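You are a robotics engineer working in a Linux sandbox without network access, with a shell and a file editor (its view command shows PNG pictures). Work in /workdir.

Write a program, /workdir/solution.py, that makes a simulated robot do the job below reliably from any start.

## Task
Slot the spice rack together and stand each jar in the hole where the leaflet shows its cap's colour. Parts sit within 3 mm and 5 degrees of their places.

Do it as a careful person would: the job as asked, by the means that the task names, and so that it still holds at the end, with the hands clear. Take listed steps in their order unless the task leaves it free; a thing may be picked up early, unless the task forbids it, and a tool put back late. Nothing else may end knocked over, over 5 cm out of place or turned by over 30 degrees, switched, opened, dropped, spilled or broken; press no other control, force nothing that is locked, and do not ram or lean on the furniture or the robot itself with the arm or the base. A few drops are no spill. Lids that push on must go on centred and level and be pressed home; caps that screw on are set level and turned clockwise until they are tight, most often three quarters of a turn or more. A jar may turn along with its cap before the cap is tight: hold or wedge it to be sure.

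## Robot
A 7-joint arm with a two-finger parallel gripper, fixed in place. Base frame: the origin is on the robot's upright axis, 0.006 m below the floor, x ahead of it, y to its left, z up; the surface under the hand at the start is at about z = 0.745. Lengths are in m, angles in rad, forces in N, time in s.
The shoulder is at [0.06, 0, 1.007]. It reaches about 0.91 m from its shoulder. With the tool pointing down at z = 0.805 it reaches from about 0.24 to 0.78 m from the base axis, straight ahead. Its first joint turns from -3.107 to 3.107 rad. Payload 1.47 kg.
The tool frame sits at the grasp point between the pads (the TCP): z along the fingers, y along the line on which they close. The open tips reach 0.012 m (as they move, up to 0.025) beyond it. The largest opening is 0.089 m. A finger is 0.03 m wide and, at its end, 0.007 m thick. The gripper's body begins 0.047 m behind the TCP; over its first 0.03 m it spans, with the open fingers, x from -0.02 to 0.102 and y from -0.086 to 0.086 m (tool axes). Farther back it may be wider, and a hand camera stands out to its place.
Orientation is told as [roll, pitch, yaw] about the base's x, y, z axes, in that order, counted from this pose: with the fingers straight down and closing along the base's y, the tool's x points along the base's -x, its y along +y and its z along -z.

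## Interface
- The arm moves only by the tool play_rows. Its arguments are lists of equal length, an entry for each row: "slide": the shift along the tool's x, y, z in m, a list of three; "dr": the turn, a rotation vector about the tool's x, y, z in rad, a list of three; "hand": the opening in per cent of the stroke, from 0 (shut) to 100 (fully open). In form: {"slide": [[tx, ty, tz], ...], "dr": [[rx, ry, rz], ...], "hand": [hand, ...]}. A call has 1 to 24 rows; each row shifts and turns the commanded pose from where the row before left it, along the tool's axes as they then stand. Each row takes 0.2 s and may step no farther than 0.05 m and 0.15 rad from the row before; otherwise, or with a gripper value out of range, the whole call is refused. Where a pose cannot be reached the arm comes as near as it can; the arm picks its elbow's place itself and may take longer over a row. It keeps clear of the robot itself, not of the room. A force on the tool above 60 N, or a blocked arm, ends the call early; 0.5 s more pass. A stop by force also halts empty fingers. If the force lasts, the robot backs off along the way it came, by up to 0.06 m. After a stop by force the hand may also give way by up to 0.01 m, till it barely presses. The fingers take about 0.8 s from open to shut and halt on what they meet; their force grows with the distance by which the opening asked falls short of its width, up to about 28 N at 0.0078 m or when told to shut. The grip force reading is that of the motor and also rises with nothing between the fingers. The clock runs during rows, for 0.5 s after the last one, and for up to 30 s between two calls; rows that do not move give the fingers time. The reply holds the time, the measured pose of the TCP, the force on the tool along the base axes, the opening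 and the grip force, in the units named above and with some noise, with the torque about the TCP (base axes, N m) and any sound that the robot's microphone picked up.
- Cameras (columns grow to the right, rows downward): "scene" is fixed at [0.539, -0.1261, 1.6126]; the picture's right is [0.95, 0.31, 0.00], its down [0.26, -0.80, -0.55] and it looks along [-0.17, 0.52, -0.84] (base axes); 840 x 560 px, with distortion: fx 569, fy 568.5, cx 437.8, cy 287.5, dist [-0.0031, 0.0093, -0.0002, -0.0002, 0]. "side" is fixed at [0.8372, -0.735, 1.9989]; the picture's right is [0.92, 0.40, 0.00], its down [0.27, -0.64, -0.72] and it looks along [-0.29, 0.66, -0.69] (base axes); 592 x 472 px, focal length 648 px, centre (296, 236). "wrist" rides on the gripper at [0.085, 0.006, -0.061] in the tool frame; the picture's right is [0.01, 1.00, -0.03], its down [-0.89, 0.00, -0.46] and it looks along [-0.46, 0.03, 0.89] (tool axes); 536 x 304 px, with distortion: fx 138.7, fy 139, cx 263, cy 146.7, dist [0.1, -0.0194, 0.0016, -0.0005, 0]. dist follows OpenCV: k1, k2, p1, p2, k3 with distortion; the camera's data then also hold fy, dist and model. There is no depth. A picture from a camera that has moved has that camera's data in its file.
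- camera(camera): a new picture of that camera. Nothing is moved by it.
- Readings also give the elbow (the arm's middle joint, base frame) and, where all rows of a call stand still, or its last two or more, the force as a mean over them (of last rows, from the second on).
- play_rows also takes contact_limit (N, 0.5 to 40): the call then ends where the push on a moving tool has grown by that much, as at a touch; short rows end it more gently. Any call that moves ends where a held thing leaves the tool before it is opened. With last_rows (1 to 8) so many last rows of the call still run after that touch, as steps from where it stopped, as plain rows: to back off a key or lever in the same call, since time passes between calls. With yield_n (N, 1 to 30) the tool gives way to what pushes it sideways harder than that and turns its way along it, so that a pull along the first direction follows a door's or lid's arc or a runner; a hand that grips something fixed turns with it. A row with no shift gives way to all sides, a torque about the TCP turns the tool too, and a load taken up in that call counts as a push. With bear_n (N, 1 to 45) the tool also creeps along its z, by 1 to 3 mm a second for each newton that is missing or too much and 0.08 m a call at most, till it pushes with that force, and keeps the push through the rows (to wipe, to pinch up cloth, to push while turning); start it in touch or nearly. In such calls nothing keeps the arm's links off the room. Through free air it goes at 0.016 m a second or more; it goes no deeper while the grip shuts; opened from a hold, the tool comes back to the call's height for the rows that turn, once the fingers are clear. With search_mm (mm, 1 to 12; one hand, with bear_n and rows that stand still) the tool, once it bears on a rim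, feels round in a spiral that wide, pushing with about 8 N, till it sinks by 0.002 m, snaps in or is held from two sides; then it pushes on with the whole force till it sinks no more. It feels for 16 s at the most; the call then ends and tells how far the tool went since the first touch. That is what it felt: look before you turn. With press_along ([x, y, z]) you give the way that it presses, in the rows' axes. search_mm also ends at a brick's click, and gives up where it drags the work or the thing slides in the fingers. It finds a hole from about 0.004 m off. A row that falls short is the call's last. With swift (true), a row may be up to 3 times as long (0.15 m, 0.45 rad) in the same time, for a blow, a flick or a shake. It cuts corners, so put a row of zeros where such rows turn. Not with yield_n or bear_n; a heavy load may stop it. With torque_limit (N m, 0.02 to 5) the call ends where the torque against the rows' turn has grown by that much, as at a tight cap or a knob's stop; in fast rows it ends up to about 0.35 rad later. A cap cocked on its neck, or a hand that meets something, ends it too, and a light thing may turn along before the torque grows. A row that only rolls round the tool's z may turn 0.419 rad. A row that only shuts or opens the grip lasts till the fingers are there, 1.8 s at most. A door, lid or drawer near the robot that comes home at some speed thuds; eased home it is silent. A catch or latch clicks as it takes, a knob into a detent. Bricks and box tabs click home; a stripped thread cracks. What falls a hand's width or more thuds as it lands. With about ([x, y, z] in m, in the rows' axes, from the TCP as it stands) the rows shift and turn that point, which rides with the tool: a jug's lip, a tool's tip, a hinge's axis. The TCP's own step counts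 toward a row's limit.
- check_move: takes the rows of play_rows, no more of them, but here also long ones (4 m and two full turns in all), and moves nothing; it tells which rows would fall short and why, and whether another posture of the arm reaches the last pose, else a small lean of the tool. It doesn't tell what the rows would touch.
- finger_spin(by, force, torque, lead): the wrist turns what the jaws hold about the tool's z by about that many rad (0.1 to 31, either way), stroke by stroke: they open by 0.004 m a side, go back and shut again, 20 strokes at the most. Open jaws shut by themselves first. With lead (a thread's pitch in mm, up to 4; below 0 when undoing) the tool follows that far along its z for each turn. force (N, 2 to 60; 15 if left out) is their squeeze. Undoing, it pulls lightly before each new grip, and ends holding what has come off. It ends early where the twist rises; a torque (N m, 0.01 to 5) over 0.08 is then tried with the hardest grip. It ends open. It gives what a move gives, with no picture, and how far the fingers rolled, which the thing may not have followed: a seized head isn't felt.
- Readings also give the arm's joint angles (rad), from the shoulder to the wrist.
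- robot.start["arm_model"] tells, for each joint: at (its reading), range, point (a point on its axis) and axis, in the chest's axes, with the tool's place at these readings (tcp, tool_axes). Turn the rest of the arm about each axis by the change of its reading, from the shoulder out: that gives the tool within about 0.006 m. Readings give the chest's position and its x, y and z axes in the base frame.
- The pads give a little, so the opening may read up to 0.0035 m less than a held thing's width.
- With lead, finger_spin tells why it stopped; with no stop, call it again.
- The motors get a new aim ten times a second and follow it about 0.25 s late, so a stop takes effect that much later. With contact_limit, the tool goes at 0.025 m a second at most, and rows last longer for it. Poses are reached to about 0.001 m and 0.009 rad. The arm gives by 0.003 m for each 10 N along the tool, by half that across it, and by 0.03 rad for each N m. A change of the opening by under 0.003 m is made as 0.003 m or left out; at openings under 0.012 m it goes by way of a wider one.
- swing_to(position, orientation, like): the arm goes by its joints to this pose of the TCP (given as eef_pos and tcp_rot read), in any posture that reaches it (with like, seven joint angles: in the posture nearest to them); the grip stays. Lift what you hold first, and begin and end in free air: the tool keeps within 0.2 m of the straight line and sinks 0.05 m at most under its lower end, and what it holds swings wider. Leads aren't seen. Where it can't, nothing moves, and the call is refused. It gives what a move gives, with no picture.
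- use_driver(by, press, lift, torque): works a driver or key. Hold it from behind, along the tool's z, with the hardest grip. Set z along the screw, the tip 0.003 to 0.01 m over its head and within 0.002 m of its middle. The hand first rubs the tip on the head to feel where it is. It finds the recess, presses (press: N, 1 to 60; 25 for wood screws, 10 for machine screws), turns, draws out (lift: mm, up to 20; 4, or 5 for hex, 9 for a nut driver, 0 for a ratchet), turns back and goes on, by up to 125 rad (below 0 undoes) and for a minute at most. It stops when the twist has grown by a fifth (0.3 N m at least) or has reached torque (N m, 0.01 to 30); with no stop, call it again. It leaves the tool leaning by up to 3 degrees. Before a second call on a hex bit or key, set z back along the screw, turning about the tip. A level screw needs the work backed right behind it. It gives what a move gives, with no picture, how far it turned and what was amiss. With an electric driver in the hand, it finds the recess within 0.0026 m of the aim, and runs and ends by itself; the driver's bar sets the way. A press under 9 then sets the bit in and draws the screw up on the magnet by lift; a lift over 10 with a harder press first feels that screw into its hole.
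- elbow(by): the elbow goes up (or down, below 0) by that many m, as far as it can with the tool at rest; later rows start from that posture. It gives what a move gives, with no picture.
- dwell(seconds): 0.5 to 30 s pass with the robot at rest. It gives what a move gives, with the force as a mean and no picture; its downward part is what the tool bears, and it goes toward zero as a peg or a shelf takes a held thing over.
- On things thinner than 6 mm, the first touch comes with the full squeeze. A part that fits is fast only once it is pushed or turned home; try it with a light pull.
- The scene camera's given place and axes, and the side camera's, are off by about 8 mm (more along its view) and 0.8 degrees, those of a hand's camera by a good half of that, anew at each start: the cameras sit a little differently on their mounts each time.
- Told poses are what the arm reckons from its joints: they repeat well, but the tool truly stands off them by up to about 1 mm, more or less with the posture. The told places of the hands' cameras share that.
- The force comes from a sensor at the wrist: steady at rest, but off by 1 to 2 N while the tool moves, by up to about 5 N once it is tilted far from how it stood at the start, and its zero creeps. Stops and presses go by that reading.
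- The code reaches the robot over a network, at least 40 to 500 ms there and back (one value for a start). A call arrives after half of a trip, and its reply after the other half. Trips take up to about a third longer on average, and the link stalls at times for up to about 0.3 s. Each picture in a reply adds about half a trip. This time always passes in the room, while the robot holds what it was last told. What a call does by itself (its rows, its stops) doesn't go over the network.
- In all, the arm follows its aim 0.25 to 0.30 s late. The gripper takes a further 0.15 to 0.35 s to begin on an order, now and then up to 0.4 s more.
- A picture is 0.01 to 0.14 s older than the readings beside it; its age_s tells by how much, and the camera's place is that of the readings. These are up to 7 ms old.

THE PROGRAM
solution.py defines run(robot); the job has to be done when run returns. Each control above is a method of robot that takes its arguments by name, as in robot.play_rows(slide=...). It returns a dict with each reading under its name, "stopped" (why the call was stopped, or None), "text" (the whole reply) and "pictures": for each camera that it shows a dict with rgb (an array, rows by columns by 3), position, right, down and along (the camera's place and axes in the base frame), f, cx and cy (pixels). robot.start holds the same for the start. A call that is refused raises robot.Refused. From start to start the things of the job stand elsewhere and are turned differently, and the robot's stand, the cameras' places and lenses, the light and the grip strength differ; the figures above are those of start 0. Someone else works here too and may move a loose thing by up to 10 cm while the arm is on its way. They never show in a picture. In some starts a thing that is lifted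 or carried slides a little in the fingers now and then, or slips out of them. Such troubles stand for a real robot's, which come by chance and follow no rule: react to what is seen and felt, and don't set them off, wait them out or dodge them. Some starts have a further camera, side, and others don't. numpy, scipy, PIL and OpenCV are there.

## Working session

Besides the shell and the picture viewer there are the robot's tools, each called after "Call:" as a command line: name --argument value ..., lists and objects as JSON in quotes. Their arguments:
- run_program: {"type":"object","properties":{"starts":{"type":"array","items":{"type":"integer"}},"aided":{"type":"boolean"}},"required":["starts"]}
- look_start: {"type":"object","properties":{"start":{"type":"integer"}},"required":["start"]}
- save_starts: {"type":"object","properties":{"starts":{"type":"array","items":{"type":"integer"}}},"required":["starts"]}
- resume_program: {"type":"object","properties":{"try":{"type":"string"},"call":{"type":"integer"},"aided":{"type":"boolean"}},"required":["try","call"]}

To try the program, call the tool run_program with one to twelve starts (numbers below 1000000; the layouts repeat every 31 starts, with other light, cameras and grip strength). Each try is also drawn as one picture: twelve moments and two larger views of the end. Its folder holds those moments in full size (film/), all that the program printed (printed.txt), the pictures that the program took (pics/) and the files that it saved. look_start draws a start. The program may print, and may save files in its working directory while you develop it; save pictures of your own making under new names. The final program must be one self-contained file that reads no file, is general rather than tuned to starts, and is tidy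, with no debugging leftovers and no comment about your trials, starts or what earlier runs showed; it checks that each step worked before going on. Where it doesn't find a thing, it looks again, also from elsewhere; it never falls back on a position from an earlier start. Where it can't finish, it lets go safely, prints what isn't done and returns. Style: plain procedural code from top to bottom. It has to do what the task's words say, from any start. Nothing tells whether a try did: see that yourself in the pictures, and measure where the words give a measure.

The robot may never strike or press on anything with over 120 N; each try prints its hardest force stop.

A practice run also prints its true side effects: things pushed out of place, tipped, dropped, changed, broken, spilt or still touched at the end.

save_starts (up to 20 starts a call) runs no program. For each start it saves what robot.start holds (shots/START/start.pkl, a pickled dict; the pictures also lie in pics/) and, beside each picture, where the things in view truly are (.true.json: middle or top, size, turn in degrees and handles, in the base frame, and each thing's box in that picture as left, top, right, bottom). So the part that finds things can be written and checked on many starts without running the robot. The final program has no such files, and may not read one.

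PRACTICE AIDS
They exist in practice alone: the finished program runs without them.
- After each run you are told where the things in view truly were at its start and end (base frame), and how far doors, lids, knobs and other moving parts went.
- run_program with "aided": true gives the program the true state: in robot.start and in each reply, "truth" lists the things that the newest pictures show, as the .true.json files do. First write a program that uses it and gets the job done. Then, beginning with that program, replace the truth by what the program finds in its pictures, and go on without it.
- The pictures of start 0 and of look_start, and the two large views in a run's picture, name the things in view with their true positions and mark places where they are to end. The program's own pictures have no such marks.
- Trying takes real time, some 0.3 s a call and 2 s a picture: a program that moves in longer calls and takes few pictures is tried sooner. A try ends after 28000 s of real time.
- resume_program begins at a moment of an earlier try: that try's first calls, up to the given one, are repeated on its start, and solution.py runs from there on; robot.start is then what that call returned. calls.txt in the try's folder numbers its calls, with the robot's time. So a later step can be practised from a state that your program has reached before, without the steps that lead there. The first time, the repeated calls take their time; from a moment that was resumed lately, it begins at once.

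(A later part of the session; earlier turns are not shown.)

```bash
cd /workdir && cat src/a_shapes.py
```

```text
"""Slot the spice rack together and stand each jar in the hole where the leaflet shows its cap's colour.

The parts are found by fitting their outlines to pictures from the hand's camera and the fixed one. Each part is
gripped, measured in the fingers, felt into its place with a light touch, and checked there before the next.
"""

import contextlib
import itertools

import cv2
import numpy as np
from scipy import ndimage
from scipy.optimize import linear_sum_assignment
from scipy.spatial.transform import Rotation

MM = 0.001
DEG = np.pi / 180
UP = np.array([0.0, 0.0, 1.0])


# ---------------------------------------------------------------- frames

def turn(vector):
    """Rotation matrix of a rotation vector."""
    return cv2.Rodrigues(np.asarray(vector, float))[0]


def rotvec(matrix):
    return Rotation.from_matrix(matrix[:3, :3]).as_rotvec()


def frame(place=(0, 0, 0), axes=np.eye(3)):
    pose = np.eye(4)
    pose[:3, :3] = axes
    pose[:3, 3] = place
    return pose


def inverse(pose):
    return frame(-pose[:3, :3].T @ pose[:3, 3], pose[:3, :3].T)


def outward(pose, points):
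    """Points given in a frame, told in its parent frame."""
    return np.asarray(points) @ pose[:3, :3].T + pose[:3, 3]


def inward(pose, points):
    """Points given in the parent frame, told in the frame."""
    return (np.asarray(points) - pose[:3, 3]) @ pose[:3, :3]


def shifted(pose, by):
    return frame(pose[:3, 3] + by, pose[:3, :3])


def turned(pose, vector, about):
    """The pose after a turn about a point; both are given in its parent frame."""
    rotation = turn(vector)
    return frame(about + rotation @ (pose[:3, 3] - about), rotation @ pose[:3, :3])


def unit(vectors):
    return vectors / (np.linalg.norm(vectors, axis=-1, keepdims=True) + 1e-12)


def cross(a, b):
    return np.array([a[1] * b[2] - a[2] * b[1], a[2] * b[0] - a[0] * b[2], a[0] * b[1] - a[1] * b[0]])


def wrap(angle):
    return (angle + np.pi) % (2 * np.pi) - np.pi


def bearing(vector):
    return np.arctan2(vector[1], vector[0])


def apart(pose, other):
    return np.linalg.norm(pose[:3, 3] - other[:3, 3])


# ---------------------------------------------------------------- shapes
# Every thing is a flat outline (its x and y) with a thickness (its z). Measures are
# nominal millimetres; the true size of the kit is measured as one common scale.

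FLAT = np.eye(3)
ON_EDGE = turn([np.pi / 2, 0, 0])
ON_END = ON_EDGE @ turn(np.pi / 2 * UP)
FACE_DOWN = turn([np.pi, 0, 0])
HALF_TURN = frame(axes=turn(np.pi * UP))

BOARD = 6.0
FOOT_HEIGHT = 18.0
SLOT_DEPTH = 11.7
SIDE_X = 121.85
RISER_Y = 15.9
RISER_HEIGHT = 61.4
ROW_Y = 35.9
HOLE_PITCH = 45.0
FRONT_SHOULDER = 39.8
SHELF_SHOULDER = 61.5
BACK_SHOULDER = 91.8
SIDE_HEIGHT = 106.8
TAB = 15.0
JAR_RADIUS = 18.7
JAR_HEIGHT = 85.2
CAP_RADIUS = 18.2
CAP_HEIGHT = 18.3
TRAY = 8.0
BATTEN = 8.0
HOLES = [(i * HOLE_PITCH, y) for y in (ROW_Y, -ROW_Y) for i in range(-2, 3)]

# The leaflet leans back on a stand. Its plan shows the rack from above, with a dot for each cap.
LEANING = turn([60 * DEG, 0, 0])
PLAN_HEIGHT = 45.0
PLAN_SCALE = 0.49
PLAN_TO_MIDDLE = np.array([-100.0, 105.0, 0.0])
DOTS = np.array(HOLES) * PLAN_SCALE


def oblong(x, y, length, width):
    return np.array([[-1, -1], [1, -1], [1, 1], [-1, 1]]) * [length / 2, width / 2] + [x, y]


def circle(x, y, radius):
    angles = np.arange(32) * np.pi / 16
    return np.c_[x + radius * np.cos(angles), y + radius * np.sin(angles)]


def side_outline():
    marks = [60, ROW_Y + 20, ROW_Y + 10, ROW_Y - 10, ROW_Y - 20, 9, 10 - ROW_Y, -10 - ROW_Y, -60]
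    heights = [SHELF_SHOULDER, BACK_SHOULDER, SIDE_HEIGHT, BACK_SHOULDER, SHELF_SHOULDER,
               FRONT_SHOULDER, FRONT_SHOULDER + TAB, FRONT_SHOULDER]
    corners = [(-60, 0), (60, 0)] + [(x, height) for i, height in enumerate(heights) for x in marks[i:i + 2]]
    return np.array(corners, float) - [0, SIDE_HEIGHT / 2]


def make_shape(outline, holes, thickness):
    """Points along the rims with their outward normals, and a map of the distance to the outline."""
    rim, normals = [], []
    for loop in [outline] + [hole[::-1] for hole in holes]:
        for a, b in zip(loop, np.roll(loop, -1, 0)):
            count = max(1, int(np.linalg.norm(b - a) / 4))
            rim += [a + (b - a) * (i + 0.5) / count for i in range(count)]
            normals += [unit(np.array([b[1] - a[1], a[0] - b[0]]))] * count
    half = np.r_[np.abs(outline).max(0), thickness / 2]
    corner = half[:2] + 30
    solid = np.zeros((int(corner[1] * 8), int(corner[0] * 8)), np.uint8)
    for loop, value in [(outline, 1)] + [(hole, 0) for hole in holes]:
        cv2.fillPoly(solid, [np.round((loop + corner) * 4).astype(np.int32)], value)
    field = (ndimage.distance_transform_edt(1 - solid) - ndimage.distance_transform_edt(solid)) / 4
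    inner = np.argwhere(field[::24, ::24] < -2)[:, ::-1] * 6.0 - corner
    return dict(rim=np.array(rim), normals=np.array(normals), half=half, corner=corner,
                field=field.astype(np.float32), inner=inner)


UPRIGHTS = ("side", "riser")
FLAT_BOARDS = ("shelf", "holder")
SHAPES = {
    "foot": make_shape(oblong(0, 0, 270, 140), [oblong(-SIDE_X, 0, 7, 121), oblong(SIDE_X, 0, 7, 121),
                                                oblong(0, RISER_Y, 221, 7)], FOOT_HEIGHT),
    "side": make_shape(side_outline(), [], BOARD),
    "riser": make_shape(oblong(0, 0, 220, RISER_HEIGHT), [], BOARD),
    "shelf": make_shape(oblong(0, 0, 270, 54), [oblong(-SIDE_X, 0, 7, 41), oblong(SIDE_X, 0, 7, 41)], BOARD),
    "holder": make_shape(oblong(0, 0, 270, 54), [oblong(-SIDE_X, 0, 7, 21), oblong(SIDE_X, 0, 7, 21)]
                         + [circle(i * HOLE_PITCH, 0, 20) for i in range(-2, 3)], BOARD),
    "jar": make_shape(circle(0, 0, JAR_RADIUS), [], JAR_HEIGHT),
    "plan": make_shape(oblong(0, 0, 270, 140) * PLAN_SCALE, [circle(*dot, 18 * PLAN_SCALE) for dot in DOTS], 0.1),
    "leaflet": make_shape(oblong(0, 0, 460, 330), [], 4),
}


def shape_distance(shape, points):
    """Signed distance of points from a shape, both in the shape's own millimetres."""
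    cells = (points[..., :2] + shape["corner"]) * 4
    near = np.clip(cells, 0, np.array(shape["field"].shape[::-1]) - 1)
    index = (near + 0.5).astype(int)
    across = shape["field"][index[..., 1], index[..., 0]] + np.linalg.norm(cells - near, axis=-1) / 4
    along = np.abs(points[..., 2]) - shape["half"][2]
    return np.hypot(np.maximum(across, 0), np.maximum(along, 0)) + np.minimum(np.maximum(across, along), 0)


def distance_to(w, thing, points):
    """Signed distance in metres of points in the base frame from a thing."""
    return shape_distance(SHAPES[thing["kind"]], inward(thing["pose"], points) / w["mm"]) * w["mm"]


def surface_points(w, kind):
    """Points all over a thing's skin, in metres in its own frame."""
    shape = SHAPES[kind]
    half = shape["half"][2]
    layers = [(shape["rim"], z) for z in np.linspace(-half, half, 2 + int(half / 6))]
    layers += [(shape["inner"][::3], z) for z in (-half, half)]
    return np.vstack([np.c_[points, np.full(len(points), z)] for points, z in layers]) * w["mm"]


# ---------------------------------------------------------------- the robot's body

SHOULDER = np.array([0.06, 0.0, 1.007])
UPPER_ARM = 0.2977
FOREARM = 0.3512
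FOREARM_CRANK = 12.75 * DEG
WRIST_OFFSET = 0.076
HAND_LENGTH = 0.247
FULL_STRETCH = UPPER_ARM + FOREARM - 0.006
MAST_AZIMUTH = 1.8  # farther round to the left, the forearm comes near the mast on the robot's base
WIDEST = 0.089
PAD_DEPTH = 0.014
CAMERA_IN_TOOL = np.array([0.089, 0.0, -0.063])


def tool_pose(reading):
    axes = Rotation.from_euler("xyz", reading["tcp_rot"]).as_matrix() @ np.diag([-1.0, 1.0, -1.0])
    return frame(reading["eef_pos"], axes)


def tip_reach(opening):
    """How far the fingertips stand beyond the TCP at an opening."""
    return np.sqrt(0.055 ** 2 - (opening / 2 - 0.009) ** 2) - 0.030


def hand_boxes(opening):
    """The gripper with its linkage and camera as boxes: (pose in the tool frame, half sizes)."""
    pivot = np.array([35.0, -91.0])
    joint = np.array([opening / MM / 2 + 26, tip_reach(opening) / MM - 61])
    along = unit(joint - pivot)
    elbow = pivot + 48 * along + 18 * np.array([along[1], -along[0]])
    links = [(joint + [-22.5, 61], joint + [-22.5, 21], 15.5, 3.5),
             (joint + [-16, 53], joint + [-16, 19], 8, 3),
             (joint + [-17, 17], joint + [14, -14], 8, 6),
             (joint + [-15, 15] + 5 * along, [20, -76], 14, 6),
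             (elbow, pivot, 6.5, 6.5)]
    boxes = [([0, 0, -65], [0, 0, 0], [22, 48, 18]),
             ([0, 0, -120], [0, 0, 0], [35, 49, 37]),
             ([-46, 0, -100], [0, 0, 0], [12, 17, 21]),
             ([96, 0, -73], [0, -0.53, 0], [15, 17, 16]),
             ([60, 0, -105], [0, 1.0, 0], [6, 9, 34])]
    for a, b, width, thickness in links:
        for way in (-1, 1):
            start, end = np.r_[0, way * a[0], a[1]], np.r_[0, way * b[0], b[1]]
            lean = np.arctan2(start[1] - end[1], end[2] - start[2])
            boxes.append(((start + end) / 2, [lean, 0, 0], [width, thickness, np.linalg.norm(end - start) / 2]))
    return [(frame(np.array(middle) * MM, turn(lean)), np.array(half) * MM) for middle, lean, half in boxes]


def hand_points(opening, spacing=0.007):
    """Points all over the gripper's skin, in the tool frame."""
    clouds = []
    for pose, half in hand_boxes(opening):
        step = spacing * (2 if pose[2, 3] < -0.09 else 1)
        lines = [np.linspace(-1, 1, 2 + int(2 * h / step)) for h in half]
        grid = np.stack(np.meshgrid(*lines), -1).reshape(-1, 3)
        clouds.append(outward(pose, grid[np.abs(grid).max(1) == 1] * half))
    return np.vstack(clouds)


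def forearm(tool, elbow, wrist):
    """From a guess of the wrist's place: a better one, the forearm's own axis, and the elbow's axis."""
    hinge = unit(cross(wrist - elbow, SHOULDER - elbow))
    along = turn(FOREARM_CRANK * hinge) @ unit(wrist - elbow)
    return outward(tool, -HAND_LENGTH * UP - WRIST_OFFSET * unit(along @ tool[:3, :3] * [1, 1, 0])), along, hinge


def posture(tool):
    """How the arm stands for a tool pose with its elbow raised.

    Gives the elbow's place, the distance from shoulder to wrist, how far the wrist is bent
    down from the forearm's axis (as a sine), and the angle of the last joint.
    """
    wrist = outward(tool, -HAND_LENGTH * UP)
    for _ in range(4):
        stretch, way = np.linalg.norm(wrist - SHOULDER), unit(wrist - SHOULDER)
        ahead = np.clip((stretch ** 2 + UPPER_ARM ** 2 - FOREARM ** 2) / (2 * stretch * UPPER_ARM), -0.999, 0.999)
        elbow = SHOULDER + UPPER_ARM * (ahead * way + np.sqrt(1 - ahead ** 2) * unit(UP - way[2] * way))
        wrist, along, hinge = forearm(tool, elbow, wrist)
    return elbow, stretch, cross(hinge, along) @ tool[:3, 2], bearing(along @ tool[:3, :3])


def arm_balls(tool, elbow):
    """Centres and radii of balls that cover the arm from its base to its flange."""
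    top, flange = outward(tool, [-HAND_LENGTH * UP, -0.18 * UP])
    wrist, along, _ = forearm(tool, elbow, top)
    chain = [SHOULDER - 0.25 * UP, SHOULDER, elbow, wrist, top, flange]
    centres = np.vstack([np.linspace(a, b, 2 + int(np.linalg.norm(b - a) / 0.04)) for a, b in zip(chain, chain[1:])])
    radii = np.minimum(0.045 + 0.14 * np.linalg.norm(centres - flange, axis=1), 0.1)
    aside = unit(cross(tool[:3, 2], along))
    bulge = [wrist - back * along + out * aside for back, out in [(0, 0.06), (0.05, 0.06), (0.1, 0.05)]]
    return np.vstack([centres, bulge]), np.r_[radii, [0.05] * len(bulge)]
```

```bash
cd /workdir && cat src/d_motion.py
```

```text
# ---------------------------------------------------------------- moving the arm

AIM_SLACK = np.array([0.6 * MM] * 3 + [0.3 * DEG] * 3)

# A wall cabinet hangs over the back of the table: its underside above the table, and how far its front lies behind
# the rack's foot at the least, and behind the leaflet.
CABINET_HEIGHT = 0.55
CABINET_BEHIND = {"foot": 0.1, "leaflet": -0.14}


def facing(heading, pitch=0.0):
    """Tool axes with the fingers down and the camera's side to a heading; the pitch leans the fingers that way."""
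    return turn(heading * UP) @ FACE_DOWN @ turn([0, pitch, 0])


def to_polar(pose):
    """A tool pose as azimuth, radius and height about the shoulder, heading against that azimuth, and lean."""
    axes, out = pose[:3, :3] @ FACE_DOWN, pose[:3, 3] - SHOULDER
    heading = np.arctan2(axes[1, 0] - axes[0, 1], axes[0, 0] + axes[1, 1])
    return np.r_[bearing(out), np.hypot(out[0], out[1]), pose[2, 3], wrap(heading - bearing(out)),
                 rotvec(turn(-heading * UP) @ axes)]


def from_polar(azimuth, radius, height, heading, *lean):
    place = np.r_[SHOULDER[:2] + radius * np.array([np.cos(azimuth), np.sin(azimuth)]), height]
    return frame(place, turn((azimuth + heading) * UP) @ turn(lean or (0, 0, 0)) @ FACE_DOWN)


def arc(start, end):
    """Poses from one to another round the shoulder, which keeps the wrist within its range."""
    a, b = to_polar(start), to_polar(end)
    way = b - a
    length = np.linalg.norm([way[0] * max(a[1], b[1]), way[1], way[2]])
    angle = abs(way[0] + way[3]) + np.linalg.norm(way[4:])
    return [from_polar(*polar) for polar in np.linspace(a, b, 2 + int(max(length / 0.034, angle / 0.135)))[1:]]


def straight(start, end, stride=0.03):
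    """Poses from one to another along a straight line."""
    swing, shift = rotvec(end @ inverse(start)), end[:3, 3] - start[:3, 3]
    shares = np.linspace(0, 1, 2 + int(max(np.linalg.norm(shift), 0.25 * np.linalg.norm(swing)) / stride))[1:]
    return [frame(start[:3, 3] + share * shift, turn(share * swing) @ start[:3, :3]) for share in shares]


def note_reply(w, reply, aim):
    """Keep the readings and the commanded pose, and notice a load that is gone."""
    w["now"], tool = reply, tool_pose(reply)
    ahead = np.clip(np.r_[aim[:3, 3] - tool[:3, 3], rotvec(aim @ inverse(tool))], -AIM_SLACK, AIM_SLACK)
    w["aim"] = frame(tool[:3, 3] + ahead[:3], turn(ahead[3:]) @ tool[:3, :3])
    load = w["held"]
    if load is not None:
        load["pose"], w["spot"] = tool @ w["grip"], tool[:3, 3]
        if reply["gripper_width"] < w["opening"] + 1.5 * MM or "left the tool" in (reply["stopped"] or ""):
            load["pose"], w["held"], w["opening"] = None, None, load["opening"]
            raise RuntimeError(f"the {load['name']} has slipped out of the fingers")


def play(w, poses, **options):
    """Run the tool through poses and let it settle. Gives False if the robot stopped on the way."""
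    poses = poses + poses[-1:] * 2
    for first in range(0, len(poses), 24):
        rows = poses[first:first + 24]
        steps = [inverse(a) @ b for a, b in zip([w["aim"]] + rows, rows)]
        reply = w["robot"].play_rows(slide=[step[:3, 3].tolist() for step in steps],
                                     dr=[rotvec(step).tolist() for step in steps],
                                     hand=[100 * float(w["opening"] / WIDEST)] * len(rows), **options)
        note_reply(w, reply, rows[-1])
        if reply["stopped"] or apart(w["aim"], rows[-1]) > 0.01:
            return False
    return True


def move(w, poses):
    """Run the tool through poses in free air; if it is stopped, it backs off along the way that it came."""
    poses = [w["aim"]] + [pose for a, b in zip([w["aim"]] + poses, poses) for pose in straight(a, b, 0.036)]
    if not play(w, poses[1:]):
        why = w["now"]["stopped"] or "out of reach"
        reached = np.argmin([apart(pose, w["aim"]) for pose in poses])
        play(w, straight(w["aim"], poses[max(reached - 1, 0)]))
        raise RuntimeError(f"the arm did not get where it was sent ({why})")


def creep(w, goal, push):
    """Go slowly towards a pose. Gives False if something pushes back with that many newtons first."""
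    return play(w, straight(w["aim"], goal, 0.004), contact_limit=push)


def rise(w, height):
    move(w, [eased(w, pose) for pose in straight(w["aim"], shifted(w["aim"], height * UP), 0.015)])


def set_jaws(w, opening):
    w["opening"] = min(opening, WIDEST)
    play(w, [w["aim"]])


def obstacles(w, but=None):
    return [thing for thing in w["things"] + [w["leaflet"]]
            if thing["pose"] is not None and thing is not w["held"] and thing is not but]


def room(w, things, points, radii=0.0):
    """The least distance of points, or of balls round them, from things; no more than 5 cm is told."""
    low, high = points.min(0), points.max(0)
    gaps = [0.05]
    for thing in things:
        place, size = thing["pose"][:3, 3], np.abs(thing["pose"][:3, :3]) @ SHAPES[thing["kind"]]["half"] * w["mm"]
        if np.all(np.abs(np.clip(place, low, high) - place) < size + np.max(radii) + 0.05):
            gaps.append(np.min(distance_to(w, thing, points) - radii))
    return min(gaps)


def mind_cabinet(w, kind, pose):
    """Set the wall cabinet's lower front edge by where the foot or the leaflet is seen."""
    along = pose[:3, 0] * np.copysign(1, cross(pose[:3, 0], pose[:3, 3])[2])
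    level = frame(np.r_[pose[:2, 3], w["table"]], turn(bearing(along) * UP))
    w["cabinet"] = level @ frame([0, CABINET_BEHIND[kind], CABINET_HEIGHT])


def headroom(w, tool):
    """How far the arm stays under the wall cabinet, or under a steep slope in front of it, at a tool pose."""
    centres, radii = arm_balls(tool, posture(tool)[0])
    x, y, z = inward(w["cabinet"], centres).T
    return np.min(1.5 * np.maximum(-y - 0.1 * np.abs(x) - radii, 0) - z - radii)


def links_clear(w, things, tool):
    """Whether the arm's links keep well clear of the table, the cabinet and things at a tool pose."""
    centres, radii = arm_balls(tool, posture(tool)[0])
    lowest = (centres[:, 2] - radii)[np.hypot(*(centres - SHOULDER).T[:2]) > 0.15]
    return room(w, things, centres, radii) > 0.005 and np.all(lowest > w["table"] + 0.02) and headroom(w, tool) >= 0


def at_ease(tool):
    """Whether the arm takes a tool pose away from its limits and from a straight wrist, not leaning to its mast."""
    _, stretch, bend, twist = posture(tool)
    azimuth, _, _, heading = to_polar(tool)[:4]
    return (0.19 < stretch < FULL_STRETCH and bend > 0.15 and abs(heading + wrap(twist - heading)) < 2.97
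            and bearing(outward(tool, -HAND_LENGTH * UP) - SHOULDER) < max(MAST_AZIMUTH, azimuth + 0.05))


def eased(w, tool):
    """A tool pose in free air, drawn in, leant or lowered until the arm gets there with its wrist bent and free."""
    for count in range(100):
        _, stretch, bend, _ = posture(tool)
        inwards = unit((SHOULDER - tool[:3, 3]) * [1, 1, 0])
        lean = 1.5 * DEG * cross(UP, inwards)
        if stretch > FULL_STRETCH + 0.002:
            tool = shifted(tool, 0.003 * inwards)
        elif bend < 0.12:
            tool = turned(tool, -lean, tool[:3, 3])
        elif headroom(w, tool) >= 0:
            break
        elif count < 14 and bend > 0.3:
            tool = turned(tool, lean, tool[:3, 3])
        else:
            tool = shifted(tool, -0.003 * UP)
    return tool


def over_jars(w):
    """A height that clears a jar wherever it may have been put."""
    return w["table"] + (TRAY + JAR_HEIGHT) * w["mm"] + 0.015


def travel(w, goal):
    """Go to a tool pose in free air: up, across at the least height that clears everything, and down.

    Where there is room, a load goes high enough to clear things even if it slides down in the fingers.
    """
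    things, start, hand = obstacles(w), w["aim"], hand_points(w["now"]["gripper_width"], 0.012)
    load = hand[:0] if w["held"] is None else outward(w["grip"], surface_points(w, w["held"]["kind"]))
    for sag, height in itertools.product((0.025, 0), max(start[2, 3], goal[2, 3]) + np.arange(0, 0.3, 0.01)):
        first, last = [shifted(pose, (height - pose[2, 3]) * UP) for pose in (start, goal)]
        across = [first] + arc(first, last)
        for pose in across:
            pose = eased(w, pose)
            body = np.vstack([outward(pose, hand), outward(pose, load) - sag * UP])
            if body[:, 2].min() < over_jars(w) or room(w, things, body) < 0.018 or not links_clear(w, things, pose):
                break
        else:
            move(w, [eased(w, pose) for pose in straight(start, first) + across + [last] + straight(last, goal)])
            if abs(w["now"]["joint angles"][2]) > 0.6:
                trace("elbow", w["now"]["joint angles"])
                note_reply(w, w["robot"].elbow(by=0.1), w["aim"])
            trace("nosag") if not sag else 0
            return
    raise RuntimeError("there is no free way for the arm")


def stand_back(w):
    """Go to a pose that leaves the table in view, and unwind the arm's joints there."""
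    azimuth = to_polar(w["aim"])[0]
    try:
        travel(w, from_polar(azimuth, 0.33, 1.08, 0))
    finally:
        if w["aim"][2, 3] > w["table"] + 0.25 and np.abs(w["now"]["joint angles"][2::2]).max() > 0.5:
            with contextlib.suppress(w["robot"].Refused):
                reply = w["robot"].swing_to(position=w["now"]["eef_pos"], orientation=w["now"]["tcp_rot"],
                                            like=[azimuth, -0.5, 0, 2.2, 0, 1.4, 0])
                note_reply(w, reply, tool_pose(reply))


# ---------------------------------------------------------------- looking

ROUND_THE_FOOT = [(2.3, 0, 0.24), (1.5, 0.45, 0.26), (1.2, -0.1, 0.23), (0, 0.3, 0.26),
                  (0, -0.1, 0.23), (-1.2, -0.1, 0.23), (-1.5, 0.45, 0.26), (-2.3, 0, 0.24)]
OVER_THE_TABLE = [(0.27, -0.1, 0), (0.25, 0.08, 0), (0, -0.14, 0), (-0.28, -0.06, 0)]
ROUND_THE_TABLE = [(-0.3, -0.2, 0), (-0.25, 0.15, 0), (0.08, 0.2, 0), (0.33, 0.2, 0), (0.33, -0.2, 0), (0, -0.25, 0)]


def look(w, cameras=CAMERAS):
    return [make_shot(w, name, w["robot"].camera(camera=name)["pictures"][name]) for name in cameras]


def look_at(w, point, heading, pitch, height, cameras=("wrist",)):
    """Take pictures with the hand's camera aimed at a point from a height, or from as near there as the arm gets."""
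    axes = facing(bearing(point - SHOULDER) + heading, pitch)
    sight = axes @ w["sight"]
    polar = to_polar(frame(point + sight * height / sight[2] - axes @ CAMERA_IN_TOOL, axes))
    polar[1] = max(polar[1], 0.33)
    hand = hand_points(WIDEST, 0.012)
    for back in np.arange(0, polar[1] - 0.325, 0.01):
        tool = from_polar(*polar + [0, -back, 0.3 * back, 0, 0, 0, 0])
        if (posture(tool)[1] < FULL_STRETCH - 0.01 and headroom(w, tool) > 0
                and room(w, obstacles(w), outward(tool, hand)) > 0.025):
            break
    if w["held"] is None:
        w["opening"] = WIDEST
    travel(w, tool)
    return look(w, cameras)


def find_foot(w):
    """Find the rack's foot roughly, first from the fixed camera, then from the hand's."""
    shot = make_shot(w, "scene", w["robot"].start["pictures"]["scene"])
    w["middle"] = view_middle(w, shot)
    for heading in (None, 0.0, 1.2, -1.2):
        if heading is None:
            stand_back(w)
        for shot in look(w, ["scene"]) if heading is None else look_at(w, w["middle"], heading, 0.3, 0.42, CAMERAS):
            spot = spot_foot(w, shot)
            if spot:
                w["middle"] = spot[0][:3, 3]
                mind_cabinet(w, "foot", spot[0])
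                return
    raise RuntimeError("the rack's foot is not to be seen")


def flat_spots(w, height):
    """Level places at a height over the middles of the flat boards, the most central first."""
    boards = [thing["pose"] for thing in obstacles(w) if thing["kind"] in FLAT_BOARDS]
    spots = [pose @ frame(np.array([x, 0, height]) * w["mm"]) for pose in boards for x in (0, -50, 50)]
    return sorted(spots, key=lambda spot: sum(apart(spot, other) for other in boards))


def survey(w):
    """Look at the table from all round: fit the cameras, find all things and read the leaflet."""
    for thing in w["things"]:
        thing["pose"] = None
    find_foot(w)
    shots = look(w, ["scene"])
    for heading, pitch, height in ROUND_THE_FOOT:
        shots += look_at(w, w["middle"], heading, pitch, height)
    if not calibrate(w, shots):
        raise RuntimeError("the pictures of the rack's foot do not agree")
    for tour, span, demand in [(OVER_THE_TABLE, 0.45, 1), (ROUND_THE_TABLE, 0.55, 0.75)]:
        for point in outward(w["foot"]["pose"], tour):
            shots += look_at(w, point, 0, 0.25, 0.32)
        search(w, shots, w["things"], w["middle"], span, demand)
        fit(w, shots, [([thing], RESTING) for thing in obstacles(w, w["leaflet"])], (2, 1.5, 1, 1), CAMERAS, True)
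        w["table"] = w["foot"]["pose"][2, 3] - FOOT_HEIGHT / 2 * w["mm"]
        w["order"] = read_leaflet(w, shots)
        if w["order"]:
            mind_cabinet(w, "leaflet", w["leaflet"]["pose"])
        trace("survey", w["order"], [thing["name"] for thing in w["things"] if thing["pose"] is None], w["mm"])
        if w["order"] and all(thing["pose"] is not None for thing in w["things"]):
            break
    if w["order"] is None:
        raise RuntimeError("the leaflet's plan cannot be read")
    w["beds"] = flat_spots(w, -BOARD / 2 - BATTEN)


def rack(w):
    """The foot and the boards that have been slotted into it."""
    return [thing for thing in w["things"] if thing["home"] is not None and thing["kind"] != "jar"]


def racked_jars(w):
    return [thing for thing in w["things"] if thing["home"] is not None and thing["kind"] == "jar"]


def loose(w):
    return [thing for thing in w["things"] if thing["home"] is None and thing is not w["held"]]


def refit(w, shots, things, stiffness, guesses=(), reaches=(6, 4, 2, 1), demand=0.9):
    """Fit a rigid group anew, from where it is and from further guesses of its first thing's pose.

    Gives False, and leaves the group as it was, if the pictures do not bear it out.
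    """
    before = [thing["pose"] for thing in things]
    best, best_poses = demand, before
    for guess in [before[0], *guesses]:
        for thing, pose in zip(things, before):
            thing["pose"] = guess @ inverse(before[0]) @ pose
        fit(w, shots, [(things, stiffness)], reaches)
        found = np.average([merit(w, shots, thing) / ENOUGH[thing["kind"]] for thing in things],
                           weights=[thing["shown"] + 1 for thing in things])
        trace("refit", things[0]["name"], round(found, 2), [thing["shown"] for thing in things], np.round((inverse(before[0]) @ things[0]["pose"])[:3, 3] / MM, 1), np.round(rotvec(inverse(before[0]) @ things[0]["pose"]) / DEG, 1)) if guess is before[0] or found > best + 0.07 + 20 / (1 + things[0]["shown"]) else 0
        doubt = 0 if guess is before[0] else 0.07 + 20 / (1 + sum(thing["shown"] for thing in things))
        if found - doubt > best:
            best, best_poses = found - doubt, [thing["pose"] for thing in things]
    for thing, pose in zip(things, best_poses):
        thing["pose"] = frame(pose[:3, 3], turn(rotvec(pose)))
    return best_poses is not before


def is_gone(w, shots, thing):
    """Whether pictures that show a thing's place plainly do not show the thing there."""
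    pose = thing["pose"]
    fit(w, shots, [([thing], leeway([0.3] * 3, [0.1] * 3))], (2, 1.5))
    found, thing["pose"] = merit(w, shots, thing), pose
    trace("gone?", thing["name"], round(found, 2), thing["shown"]) if found < 0.3 and thing["shown"] > 40 else 0
    return thing["shown"] > 50 and thing["support"] < 0.6 and found < 0.4 * ENOUGH[thing["kind"]]


def follow_rack(w, shots):
    """Measure where the rack now stands; the jars in it go along. Gives False if it is not seen."""
    foot, before = w["foot"], w["foot"]["pose"]
    if not refit(w, shots, rack(w), LEVEL) or foot["support"] < 0.65:
        poses = likely_poses(w, shots, foot, FLAT, before[:3, 3], 0.13)[:6]
        guesses = [pose @ twin for pose in poses for twin in (np.eye(4), HALF_TURN)]
        if not refit(w, shots, rack(w), LEVEL, guesses, demand=0.9 - 0.025 * len(racked_jars(w))):  # jars shade it
            return False
    for jar in racked_jars(w):
        jar["pose"] = foot["pose"] @ inverse(before) @ jar["pose"]
    return True


def look_round(w):
    """Look at the last place of work from several sides, and farther round until every loose thing is found."""
    stand_back(w)
    shots = look(w, ["scene"])
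    spot = np.r_[w["spot"][:2], w["table"]]
    tours = [[(spot, heading, pitch, 0.3) for heading, pitch in [(-1.5, 0), (0, 0.1), (0, 0.5), (1.5, 0)]],
             [(point, 0, 0.25, 0.34) for point in outward(w["foot"]["pose"], OVER_THE_TABLE)],
             [(point, 0, 0.25, 0.3) for point in outward(w["foot"]["pose"], ROUND_THE_TABLE)]]
    for tour, scope in zip(tours, [(spot, 0.2, 1), (w["middle"], 0.5, 1), (w["middle"], 0.5, 0.75)]):
        for view in tour:
            shots += look_at(w, *view)
        follow_rack(w, shots)
        for thing in loose(w):
            if thing["pose"] is not None:
                refit(w, shots, [thing], RESTING)
                if thing["shown"] > 60 and merit(w, shots, thing) < 0.85 * PLAIN[thing["kind"]]:
                    thing["pose"] = None
        search(w, shots, [thing for thing in loose(w) if thing["pose"] is None], *scope)
        if all(thing["pose"] is not None for thing in loose(w)):
            return
```

```bash
cd /workdir && sed -n 1,330p src/e_task.py
```

```text
# ---------------------------------------------------------------- choosing a grasp

AMPLE = 0.005
RELEASE = 0.005
HEADINGS = np.arange(12) * np.pi / 6

# The ways to pinch each thing, the best first: its attitude before the hand, its width between the jaws, the place
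# in its own frame, and the fingers' pitch. The last of each are for a thing that has fallen over.
BY_THE_EDGES = [(FLAT, 54, (x, 0, z), pitch) for z, pitch in [(2, 0), (2, 15), (8.3, 0)] for x in (26, 0, -26, 45, -45)]
GRASPS = {
    "side": [(turn(yaw * UP) @ ON_EDGE, BOARD, place, pitch)
             for place, pitches in [((27, 20, 0), (0, 20, -20, 35)), ((-25, -18, 0), (0, 15))]
             for pitch in pitches for yaw in (0, np.pi)]
    + [(face @ turn(way * np.pi / 2 * UP), 40, (ROW_Y, 26, 0), way * pitch)
       for pitch in (30, 45, 0) for face in (FLAT, FACE_DOWN) for way in (1, -1)]
    + [(face @ turn(yaw * UP), FRONT_SHOULDER + TAB, (-ROW_Y, -26, 0), 0)
       for face in (FLAT, FACE_DOWN) for yaw in (0, np.pi)],
    "riser": [(ON_EDGE, BOARD, (x, 12, 0), pitch) for pitch in (0, 20, -20, 45) for x in (26, 0, -26)]
    + [(FLAT, RISER_HEIGHT, (x, 0, 0), pitch) for x, pitch in [
        (-90, 0), (90, 0), (-40, 0), (40, 0), (-90, 58), (-90, 45), (-50, 58), (-90, 25), (0, 25), (0, -20)]],
    "shelf": BY_THE_EDGES,
    "holder": BY_THE_EDGES,
    "jar": [(FLAT, 2 * CAP_RADIUS, (x, 0, z), pitch) for x, z, pitch in [
        (0, 18, 0), (0, 36, 0), (0, 39, 0), (0, 31, 20), (0, 31, -20), (0, 31, 35), (0, 31, 45), (4, 15, -45),
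        (4, 15, -30), (-2, 15, 65), (0, 31, 55), (0, 0, -90), (0, 0, 90), (2, 0, -65), (-2, 0, 115)]],
}

# How a thing may be put down on its way, to be gripped anew: its attitude, and whether it stands in a slot.
STOPS = {"side": [(ON_EDGE, True), (FLAT, False), (FACE_DOWN, False), (ON_EDGE, False)],
         "riser": [(ON_EDGE, False), (ON_END, True), (FLAT, False)],
         "shelf": [(FLAT, False)], "holder": [(FLAT, False)], "jar": [(FLAT, False), (ON_EDGE, False)]}


def twins(kind):
    """The turns after which a thing looks the same."""
    if kind == "jar":
        return [frame(axes=turn(angle * DEG * UP)) for angle in range(0, 360, 10)]
    half_turns = [] if kind == "side" else np.eye(3) * np.pi
    return [np.eye(4)] + [frame(axes=turn(vector)) for vector in half_turns]


def nearest_twin(kind, pose, like):
    """The pose, turned without changing its looks so as to lie as nearly like another as it can."""
    if kind == "jar":
        axes = pose[:3, :3].T @ like[:3, :3]
        return pose @ frame(axes=turn(np.arctan2(axes[1, 0] - axes[0, 1], axes[0, 0] + axes[1, 1]) * UP))
    return max((pose @ twin for twin in twins(kind)), key=lambda twin: np.sum(twin[:3, :3] * like[:3, :3]))


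def is_near(thing, pose, shift, swing):
    """Whether a thing, as last seen, is within so many millimetres and degrees of a pose."""
    off = rotvec(thing["pose"] @ inverse(nearest_twin(thing["kind"], pose, thing["pose"])))
    return apart(thing["pose"], pose) < shift * MM and np.linalg.norm(off) < swing * DEG


def grasp_styles(w, kind):
    """Ways to hold a thing, the best first: its pose in the tool frame, and its width between the jaws."""
    styles = []
    for attitude, width, place, pitch in GRASPS[kind]:
        pose, width = frame(axes=attitude) @ frame(-w["mm"] * np.array(place)), width * w["mm"]
        tool = frame(axes=facing(0, pitch * DEG)) @ frame((0.01 - tip_reach(width)) * UP)
        if kind in UPRIGHTS:  # upright fingers stay off a fallen board's ground; leaning ones need room below it
            lowest = height_range(w, kind, pose)[0] + (0.8 - 0.16 * abs(pitch)) * MM
            tool = shifted(tool, max(lowest - outward(tool, hand_points(width))[:, 2].min(), 0) * UP)
        styles.append((inverse(tool) @ pose, width))
    return styles


def height_range(w, kind, pose):
    heights = outward(pose, surface_points(w, kind))[:, 2]
    return heights.min(), heights.max()


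def way_up(tool):
    """The steepest way along the pads, so long that it gains one metre of height."""
    way = UP - tool[2, 1] * tool[:3, 1]
    return way / way[2]


def best_hold(w, thing, poses, style, slack):
    """Of the tool poses that hold a thing in one style at one of some poses, a roomy one: (room, tool pose).

    An earlier pose is preferred unless a later one gives clearly more room.
    """
    grip, width = style
    things, hand = obstacles(w, thing), np.vstack([hand_points(width), hand_points(min(width + slack, WIDEST))])
    best, roll_cost = (-1.0, None), 0.01 if thing["kind"] == "jar" else 0
    for pose in poses:
        floor = min(height_range(w, thing["kind"], pose)[0], w["table"] + TRAY * w["mm"])
        to_beat = best[0] + 0.0015 * (best[0] > 0)
        for tool in sorted(pose @ twins(thing["kind"]) @ inverse(grip), key=lambda tool: -tool[:2, 0] @ tool[:2, 3]):
            cost = 0.0002 * wrap(bearing(tool[:, 0]) - bearing(tool[:, 3])) ** 2 + roll_cost * abs(tool[2, 1])
            if tool[2, 2] > 0.1 or abs(tool[2, 1]) > 0.75 or to_beat > 0.012 - cost:
                continue
            if all(at_ease(at) and links_clear(w, things, at) for at in (tool, shifted(tool, 0.06 * way_up(tool)))):
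                points = outward(tool, hand)
                gap = min(room(w, things, points), room(w, things, points + 0.02 * way_up(tool)),
                          3 * (points[:, 2].min() - floor), 0.012) - cost
                if gap > to_beat:
                    best, to_beat = (gap, tool), gap
        if best[0] > AMPLE:
            break
    return best


def ways_to_leave(w, thing, goals, least_room):
    """The styles of grasp that can leave a thing at one of some poses: (rank, style, room, tool pose)."""
    ways = [(rank, style, *best_hold(w, thing, goals, style, RELEASE))
            for rank, style in enumerate(grasp_styles(w, thing["kind"]))]
    return [way for way in ways if way[2] > least_room]


def choose_grasp(w, thing, pose, ways, least_room):
    """How best to take a thing from a pose so as to leave it in one of some ways; None if it cannot be done."""
    best, best_worth = None, -1.0
    for rank, style, gap_there, leave in ways:
        for slack in [0.008] if thing["kind"] in UPRIGHTS and style[1] > 0.01 else [0.02, 0.008]:
            cost = 0.0004 * rank + 0.002 * thing["tried"].count(rank) - 0.02 * slack
            if min(1.5 * gap_there, AMPLE) - cost > best_worth:
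                gap, take = best_hold(w, thing, [pose], style, slack)
                worth = min(gap, 1.5 * gap_there, AMPLE) - cost
                if gap > least_room and worth > best_worth:
                    best = dict(thing=thing, rank=rank, grip=style[0], width=style[1], slack=slack,
                                take=take, leave=leave, gap=gap, worth=worth)
                    best_worth = worth
                    trace("note", best, there=gap_there)
    return best


def resting_poses(w, thing, attitude, in_slot):
    """Poses of one attitude in which a thing can be left for a while.

    An upright board goes on the foot or lies across a flat board; other things go where a flat board lay.
    """
    kind, spots, things = thing["kind"], w["beds"], obstacles(w, thing)
    yaws = [0, np.pi] if in_slot else HEADINGS
    if kind in UPRIGHTS:
        spots = [home_pose(w, frame([x, y, FOOT_HEIGHT / 2 - in_slot * SLOT_DEPTH]))
                 for y in ([RISER_Y] if in_slot else [0, -42, 42]) for x in (0, -45, 45)]
        spots += flat_spots(w, BOARD / 2) if abs(attitude[2, 2]) > 0.9 else []
        things = [other for other in things if other is not w["foot"]]
    elif attitude is FLAT:
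        yaws = [0]
    points = surface_points(w, kind) @ attitude.T
    balanced = frame(-np.r_[points.mean(0)[:2], points[:, 2].min()], attitude)
    poses = [spot @ frame(axes=turn(yaw * UP)) @ balanced for spot in spots for yaw in yaws]
    return [pose for pose in poses if room(w, things, outward(pose, surface_points(w, kind)) + 0.007 * UP) > 0.006]


def plan_move(w, thing, goal):
    """How to bring a thing to a goal, or else to a stop where it can be gripped anew; None if there is no way."""
    ways = ways_to_leave(w, thing, [goal], -0.001)
    plan = choose_grasp(w, thing, thing["pose"], ways, 0)
    for stop in STOPS[thing["kind"]]:
        if plan is None:
            onward = [choose_grasp(w, thing, pose, ways, 0) for pose in resting_poses(w, thing, *stop)
                      if not is_near(thing, pose, 20, 20)]
            onward = sorted(filter(None, onward), key=lambda later: -later["worth"])
            ways += ways_to_leave(w, thing, [later["take"] @ later["grip"] for later in onward], 0)
            plan = choose_grasp(w, thing, thing["pose"], ways, 0)
    plan = plan or choose_grasp(w, thing, thing["pose"], ways, -0.002)  # the fingers will feel their way
    return plan and dict(plan, direct=apart(plan["leave"] @ plan["grip"], goal) < MM)


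# ---------------------------------------------------------------- taking and placing

# Where to feel for an opening: all round for a hole, to and fro for a long slot.
ALL_ROUND = [0.36 * MM * np.sqrt(k) * np.array([np.cos(2.4 * k), np.sin(2.4 * k), 0]) for k in range(18)]
TO_AND_FRO = [0.25 * MM * k * (-1) ** k for k in (0, 2, 3, 4, 5, 6, 7, 8, 9)]

# The heights of a load's two ends over a rim, before and after they are lowered.
FIRST_END_IN = np.array([[3, 12], [-5, 4]]) * MM
SECOND_END_IN = np.array([[-5, 3], [-6, -5]]) * MM
BOTH_ENDS_IN = np.array([[4, 4], [-8, -8]]) * MM


def pick_up(w, plan):
    """Grip a thing and lift it clear, making sure from above and from between the fingers that it is still there."""
    thing, width = plan["thing"], plan["width"]
    kind, name, w["spot"] = thing["kind"], thing["name"], thing["pose"][:3, 3]
    tips = outward(plan["take"], hand_points(width))[:, 2].min()
    w["opening"] = thing["opening"] = min(width + plan["slack"], WIDEST)
    hover = max(height_range(w, kind, thing["pose"])[1] + 0.025, over_jars(w)) - tips
    travel(w, shifted(plan["take"], hover * way_up(plan["take"])))
    shots = look(w)
    if not refit(w, shots, [thing], LEVEL):
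        raise RuntimeError(f"the {name} is not where it was")
    for other in loose(w):
        if other["pose"] is not None and apart(other["pose"], thing["pose"]) < 0.25 and is_gone(w, shots, other):
            raise RuntimeError(f"the {other['name']} is not where it was")
    thing["pose"] = thing["taken from"] = nearest_twin(kind, thing["pose"], plan["take"] @ plan["grip"])
    flat_out = kind in UPRIGHTS and has_fallen(thing)
    tool = thing["pose"] @ inverse(plan["grip"])
    above, below = shifted(tool, (hover - 0.01) * way_up(tool)), shifted(tool, -0.002 * flat_out * way_up(tool))
    if not play(w, straight(w["aim"], above, 0.005) + straight(above, below, 0.005), contact_limit=3):
        on_ledge = tips < w["table"] + (TRAY + BATTEN + 2 * BOARD) * w["mm"]
        trace("touched", np.round((w["aim"] - tool)[:3, 3] / MM, 1))
        if w["aim"][2, 3] > tool[2, 3] + (0.008 if on_ledge else 0.002):
            raise RuntimeError(f"the fingers met something on their way to the {name}")
        rise(w, max(0.7 * (tip_reach(width) - tip_reach(w["opening"])), 0.001))  # the tips advance as they shut
    if not flat_out and is_gone(w, look(w), thing):
        raise RuntimeError(f"the {name} is not between the fingers")
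    set_jaws(w, max(width - (0.004 if kind == "jar" else 0.008), 0))
    trace("gripped", w["now"]["gripper_width"], round(width, 4), w["now"]["ft_force"], w["now"]["moment"])
    if not -0.002 < w["now"]["gripper_width"] - width < 0.0035:
        set_jaws(w, max(width, w["now"]["gripper_width"]) + plan["slack"])
        raise RuntimeError(f"the fingers did not close on the {name}")
    w["held"], w["grip"] = thing, inverse(tool_pose(w["now"])) @ thing["pose"]
    w["grip"][1, 3] = plan["grip"][1, 3]
    rise(w, 0.04)


def drag_worth(w, thing, shift):
    """What dragging a thing promises: room for a grasp, and nothing tall in the way.

    A drag across the thing, towards the middle of the table and on a line not just tried, is preferred.
    """
    pose = shifted(thing["pose"], shift)
    tall = [other for other in obstacles(w, thing) if other["kind"] in ("jar", "side", "leaflet")]
    gaps = [best_hold(w, thing, [pose], style, 0.01)[0] for style in grasp_styles(w, thing["kind"])]
    again = sum(abs(shift @ unit(last)) for last in thing["drags"][-1:])
    return (max(*gaps, -0.01) + 2 * min(room(w, tall, outward(pose, surface_points(w, thing["kind"]))), AMPLE)
            + 0.4 * abs(shift @ pose[:3, 1]) + 0.07 * shift @ unit(w["middle"] - pose[:3, 3]) - 0.4 * again)


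def drag_free(w, thing):
    """Draw a thing that lies hemmed in aside with the shut fingertips, then halfway back off whatever it has met."""
    things, points = obstacles(w, thing), outward(thing["pose"], surface_points(w, thing["kind"]))
    w["spot"], depth = points.mean(0), np.ptp(points[:, 2])
    shift = max((0.028 * turn(heading * UP)[0] for heading in HEADINGS), key=lambda shift: drag_worth(w, thing, shift))
    tools = [frame(w["spot"] + (tip_reach(0) + 0.005) * UP, facing(heading)) for heading in HEADINGS]
    gaps = [min(room(w, things, outward(at, hand_points(0))) if at_ease(at) and links_clear(w, things, at) else -1
                for at in (tool, shifted(tool, shift))) for tool in tools]
    if depth > 0.06 or max(gaps) < -0.003 or len(thing["drags"]) == 3:
        raise RuntimeError(f"there is no way to take hold of the {thing['name']}")
    tool, w["opening"] = tools[np.argmax(gaps)], 0
    travel(w, shifted(tool, (depth / 2 + 0.015) * UP))
    if not creep(w, shifted(tool, -0.01 * UP), 3):
        aside = shifted(w["aim"], shift)
        play(w, straight(w["aim"], aside, 0.0025) + straight(aside, shifted(aside, -shift / 2), 0.0025), bear_n=6)
    trace("dragged", shift, w["now"]["ft_force"], w["now"]["stopped"])
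    thing.update(pose=None, tried=[], drags=thing["drags"] + [shift])
    rise(w, 0.1)
    look_round(w)


def measure_grip(w, shots, give, wobble, swings=(0, -6, 6, -13, 13, -21, 21)):
    """The load's pose in the tool frame, as it may have slid down in the fingers and swung by some degrees.

    Give and wobble are its leeway along and across the pads, in millimetres and degrees.
    """
    tool, load = tool_pose(w["now"]), w["held"]
    guesses = [turned(shifted(load["pose"], -sag * MM * UP), swing * DEG * tool[:3, 1], outward(tool, PAD_DEPTH * UP))
               for swing in swings for sag in range(0, 40, 8)]
    refit(w, shots, [load], leeway([give, wobble, 4], [wobble, give, 0.7 * wobble], tool[:3, :3]), guesses[1:])
    return inverse(tool) @ load["pose"]


def has_swung(w):
    """Whether a touch has swung a flat board in the fingers; if so, its new grip is noted."""
    tool, load, before = tool_pose(w["now"]), w["held"], w["held"]["pose"]
    if load["kind"] in FLAT_BOARDS:
        guesses = [turned(before, swing * DEG * tool[:3, 1], outward(tool, PAD_DEPTH * UP)) for swing in (-1.5, 1.5)]
        refit(w, look(w), [load], leeway([0.01, 0.01, 0.5], [0.01, 2, 0.01], tool[:3, :3]), guesses, (3, 2, 1))
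    if is_near(load, before, 2, 0.5):
        return False
    w["grip"] = inverse(tool) @ load["pose"]
    return True


def carry_to(w, pose):
    """Bring the load to a pose in free air and see how it lies in the fingers. Gives the pictures taken there.

    The hand's camera sees only the edge of a board that is held by its faces, so that is shown to the fixed camera.
    """
    edge_on = abs(w["grip"][1, 2]) > 0.9
    if edge_on:
        azimuth, radius, _, _, *lean = to_polar(pose @ inverse(w["grip"]))
        place = azimuth, min(radius, 0.45), w["table"] + 0.23
        across = bearing(w["eye"] - from_polar(*place, 0)[:3, 3]) + np.pi / 2
        travel(w, from_polar(*place, wrap(2 * (across - azimuth)) / 2, *lean))
        w["grip"] = measure_grip(w, look(w, ["scene"]), 4, 0.04)
    travel(w, pose @ inverse(w["grip"]))
    shots = look(w)
    if edge_on:
        grip = measure_grip(w, shots[1:], 0.1, 0.04, [0])
        if grip[2, 3] > w["grip"][2, 3] + 0.0025:  # it has slid on since
            w["grip"] = grip
    else:
        w["grip"] = measure_grip(w, shots, 1 if w["held"]["kind"] == "jar" else 4, 0.3)
    return shots


def let_go(w):
    """Open the jaws a little and draw the hand up and away."""
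    load, w["held"] = w["held"], None
    set_jaws(w, w["now"]["gripper_width"] + RELEASE)
    tips = outward(w["aim"], hand_points(w["opening"]))[:, 2].min()
    rise(w, max(height_range(w, load["kind"], load["pose"])[1] + 0.03 - tips, 0.07))


def put_down_here(w):
    """Lower the load until it bears on something, and let go."""
    drop = height_range(w, w["held"]["kind"], w["held"]["pose"])[0] - w["table"] + 0.005
    creep(w, shifted(w["aim"], -drop * UP), 2)
    let_go(w)


def set_down(w, goal):
    """Leave the load at a pose on a level place or, if it is an upright board, in a slot."""
    load = w["held"]
    in_slot = (load["kind"] in UPRIGHTS and abs(goal[2, 2]) < 0.1
               and height_range(w, load["kind"], goal)[0] < w["table"] + (FOOT_HEIGHT - 5) * w["mm"])
    for gap in (0.04, 0.06, 0.05):
        carry_to(w, shifted(goal, gap * UP))
        goal = nearest_twin(load["kind"], goal, load["pose"])
        creep(w, shifted(goal, 0.02 * UP) @ inverse(w["grip"]), 2)
        if not in_slot or slot_into_foot(w, goal, [SLOT_DEPTH * w["mm"]]):
            break
    put_down_here(w)


def home_pose(w, home):
    return w["foot"]["pose"] @ frame(home[:3, 3] * w["mm"], home[:3, :3])


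def with_ends_shifted(pose, ends, shifts):
    """A pose after two of its points have been shifted, the first as far as their fixed distance allows."""
```

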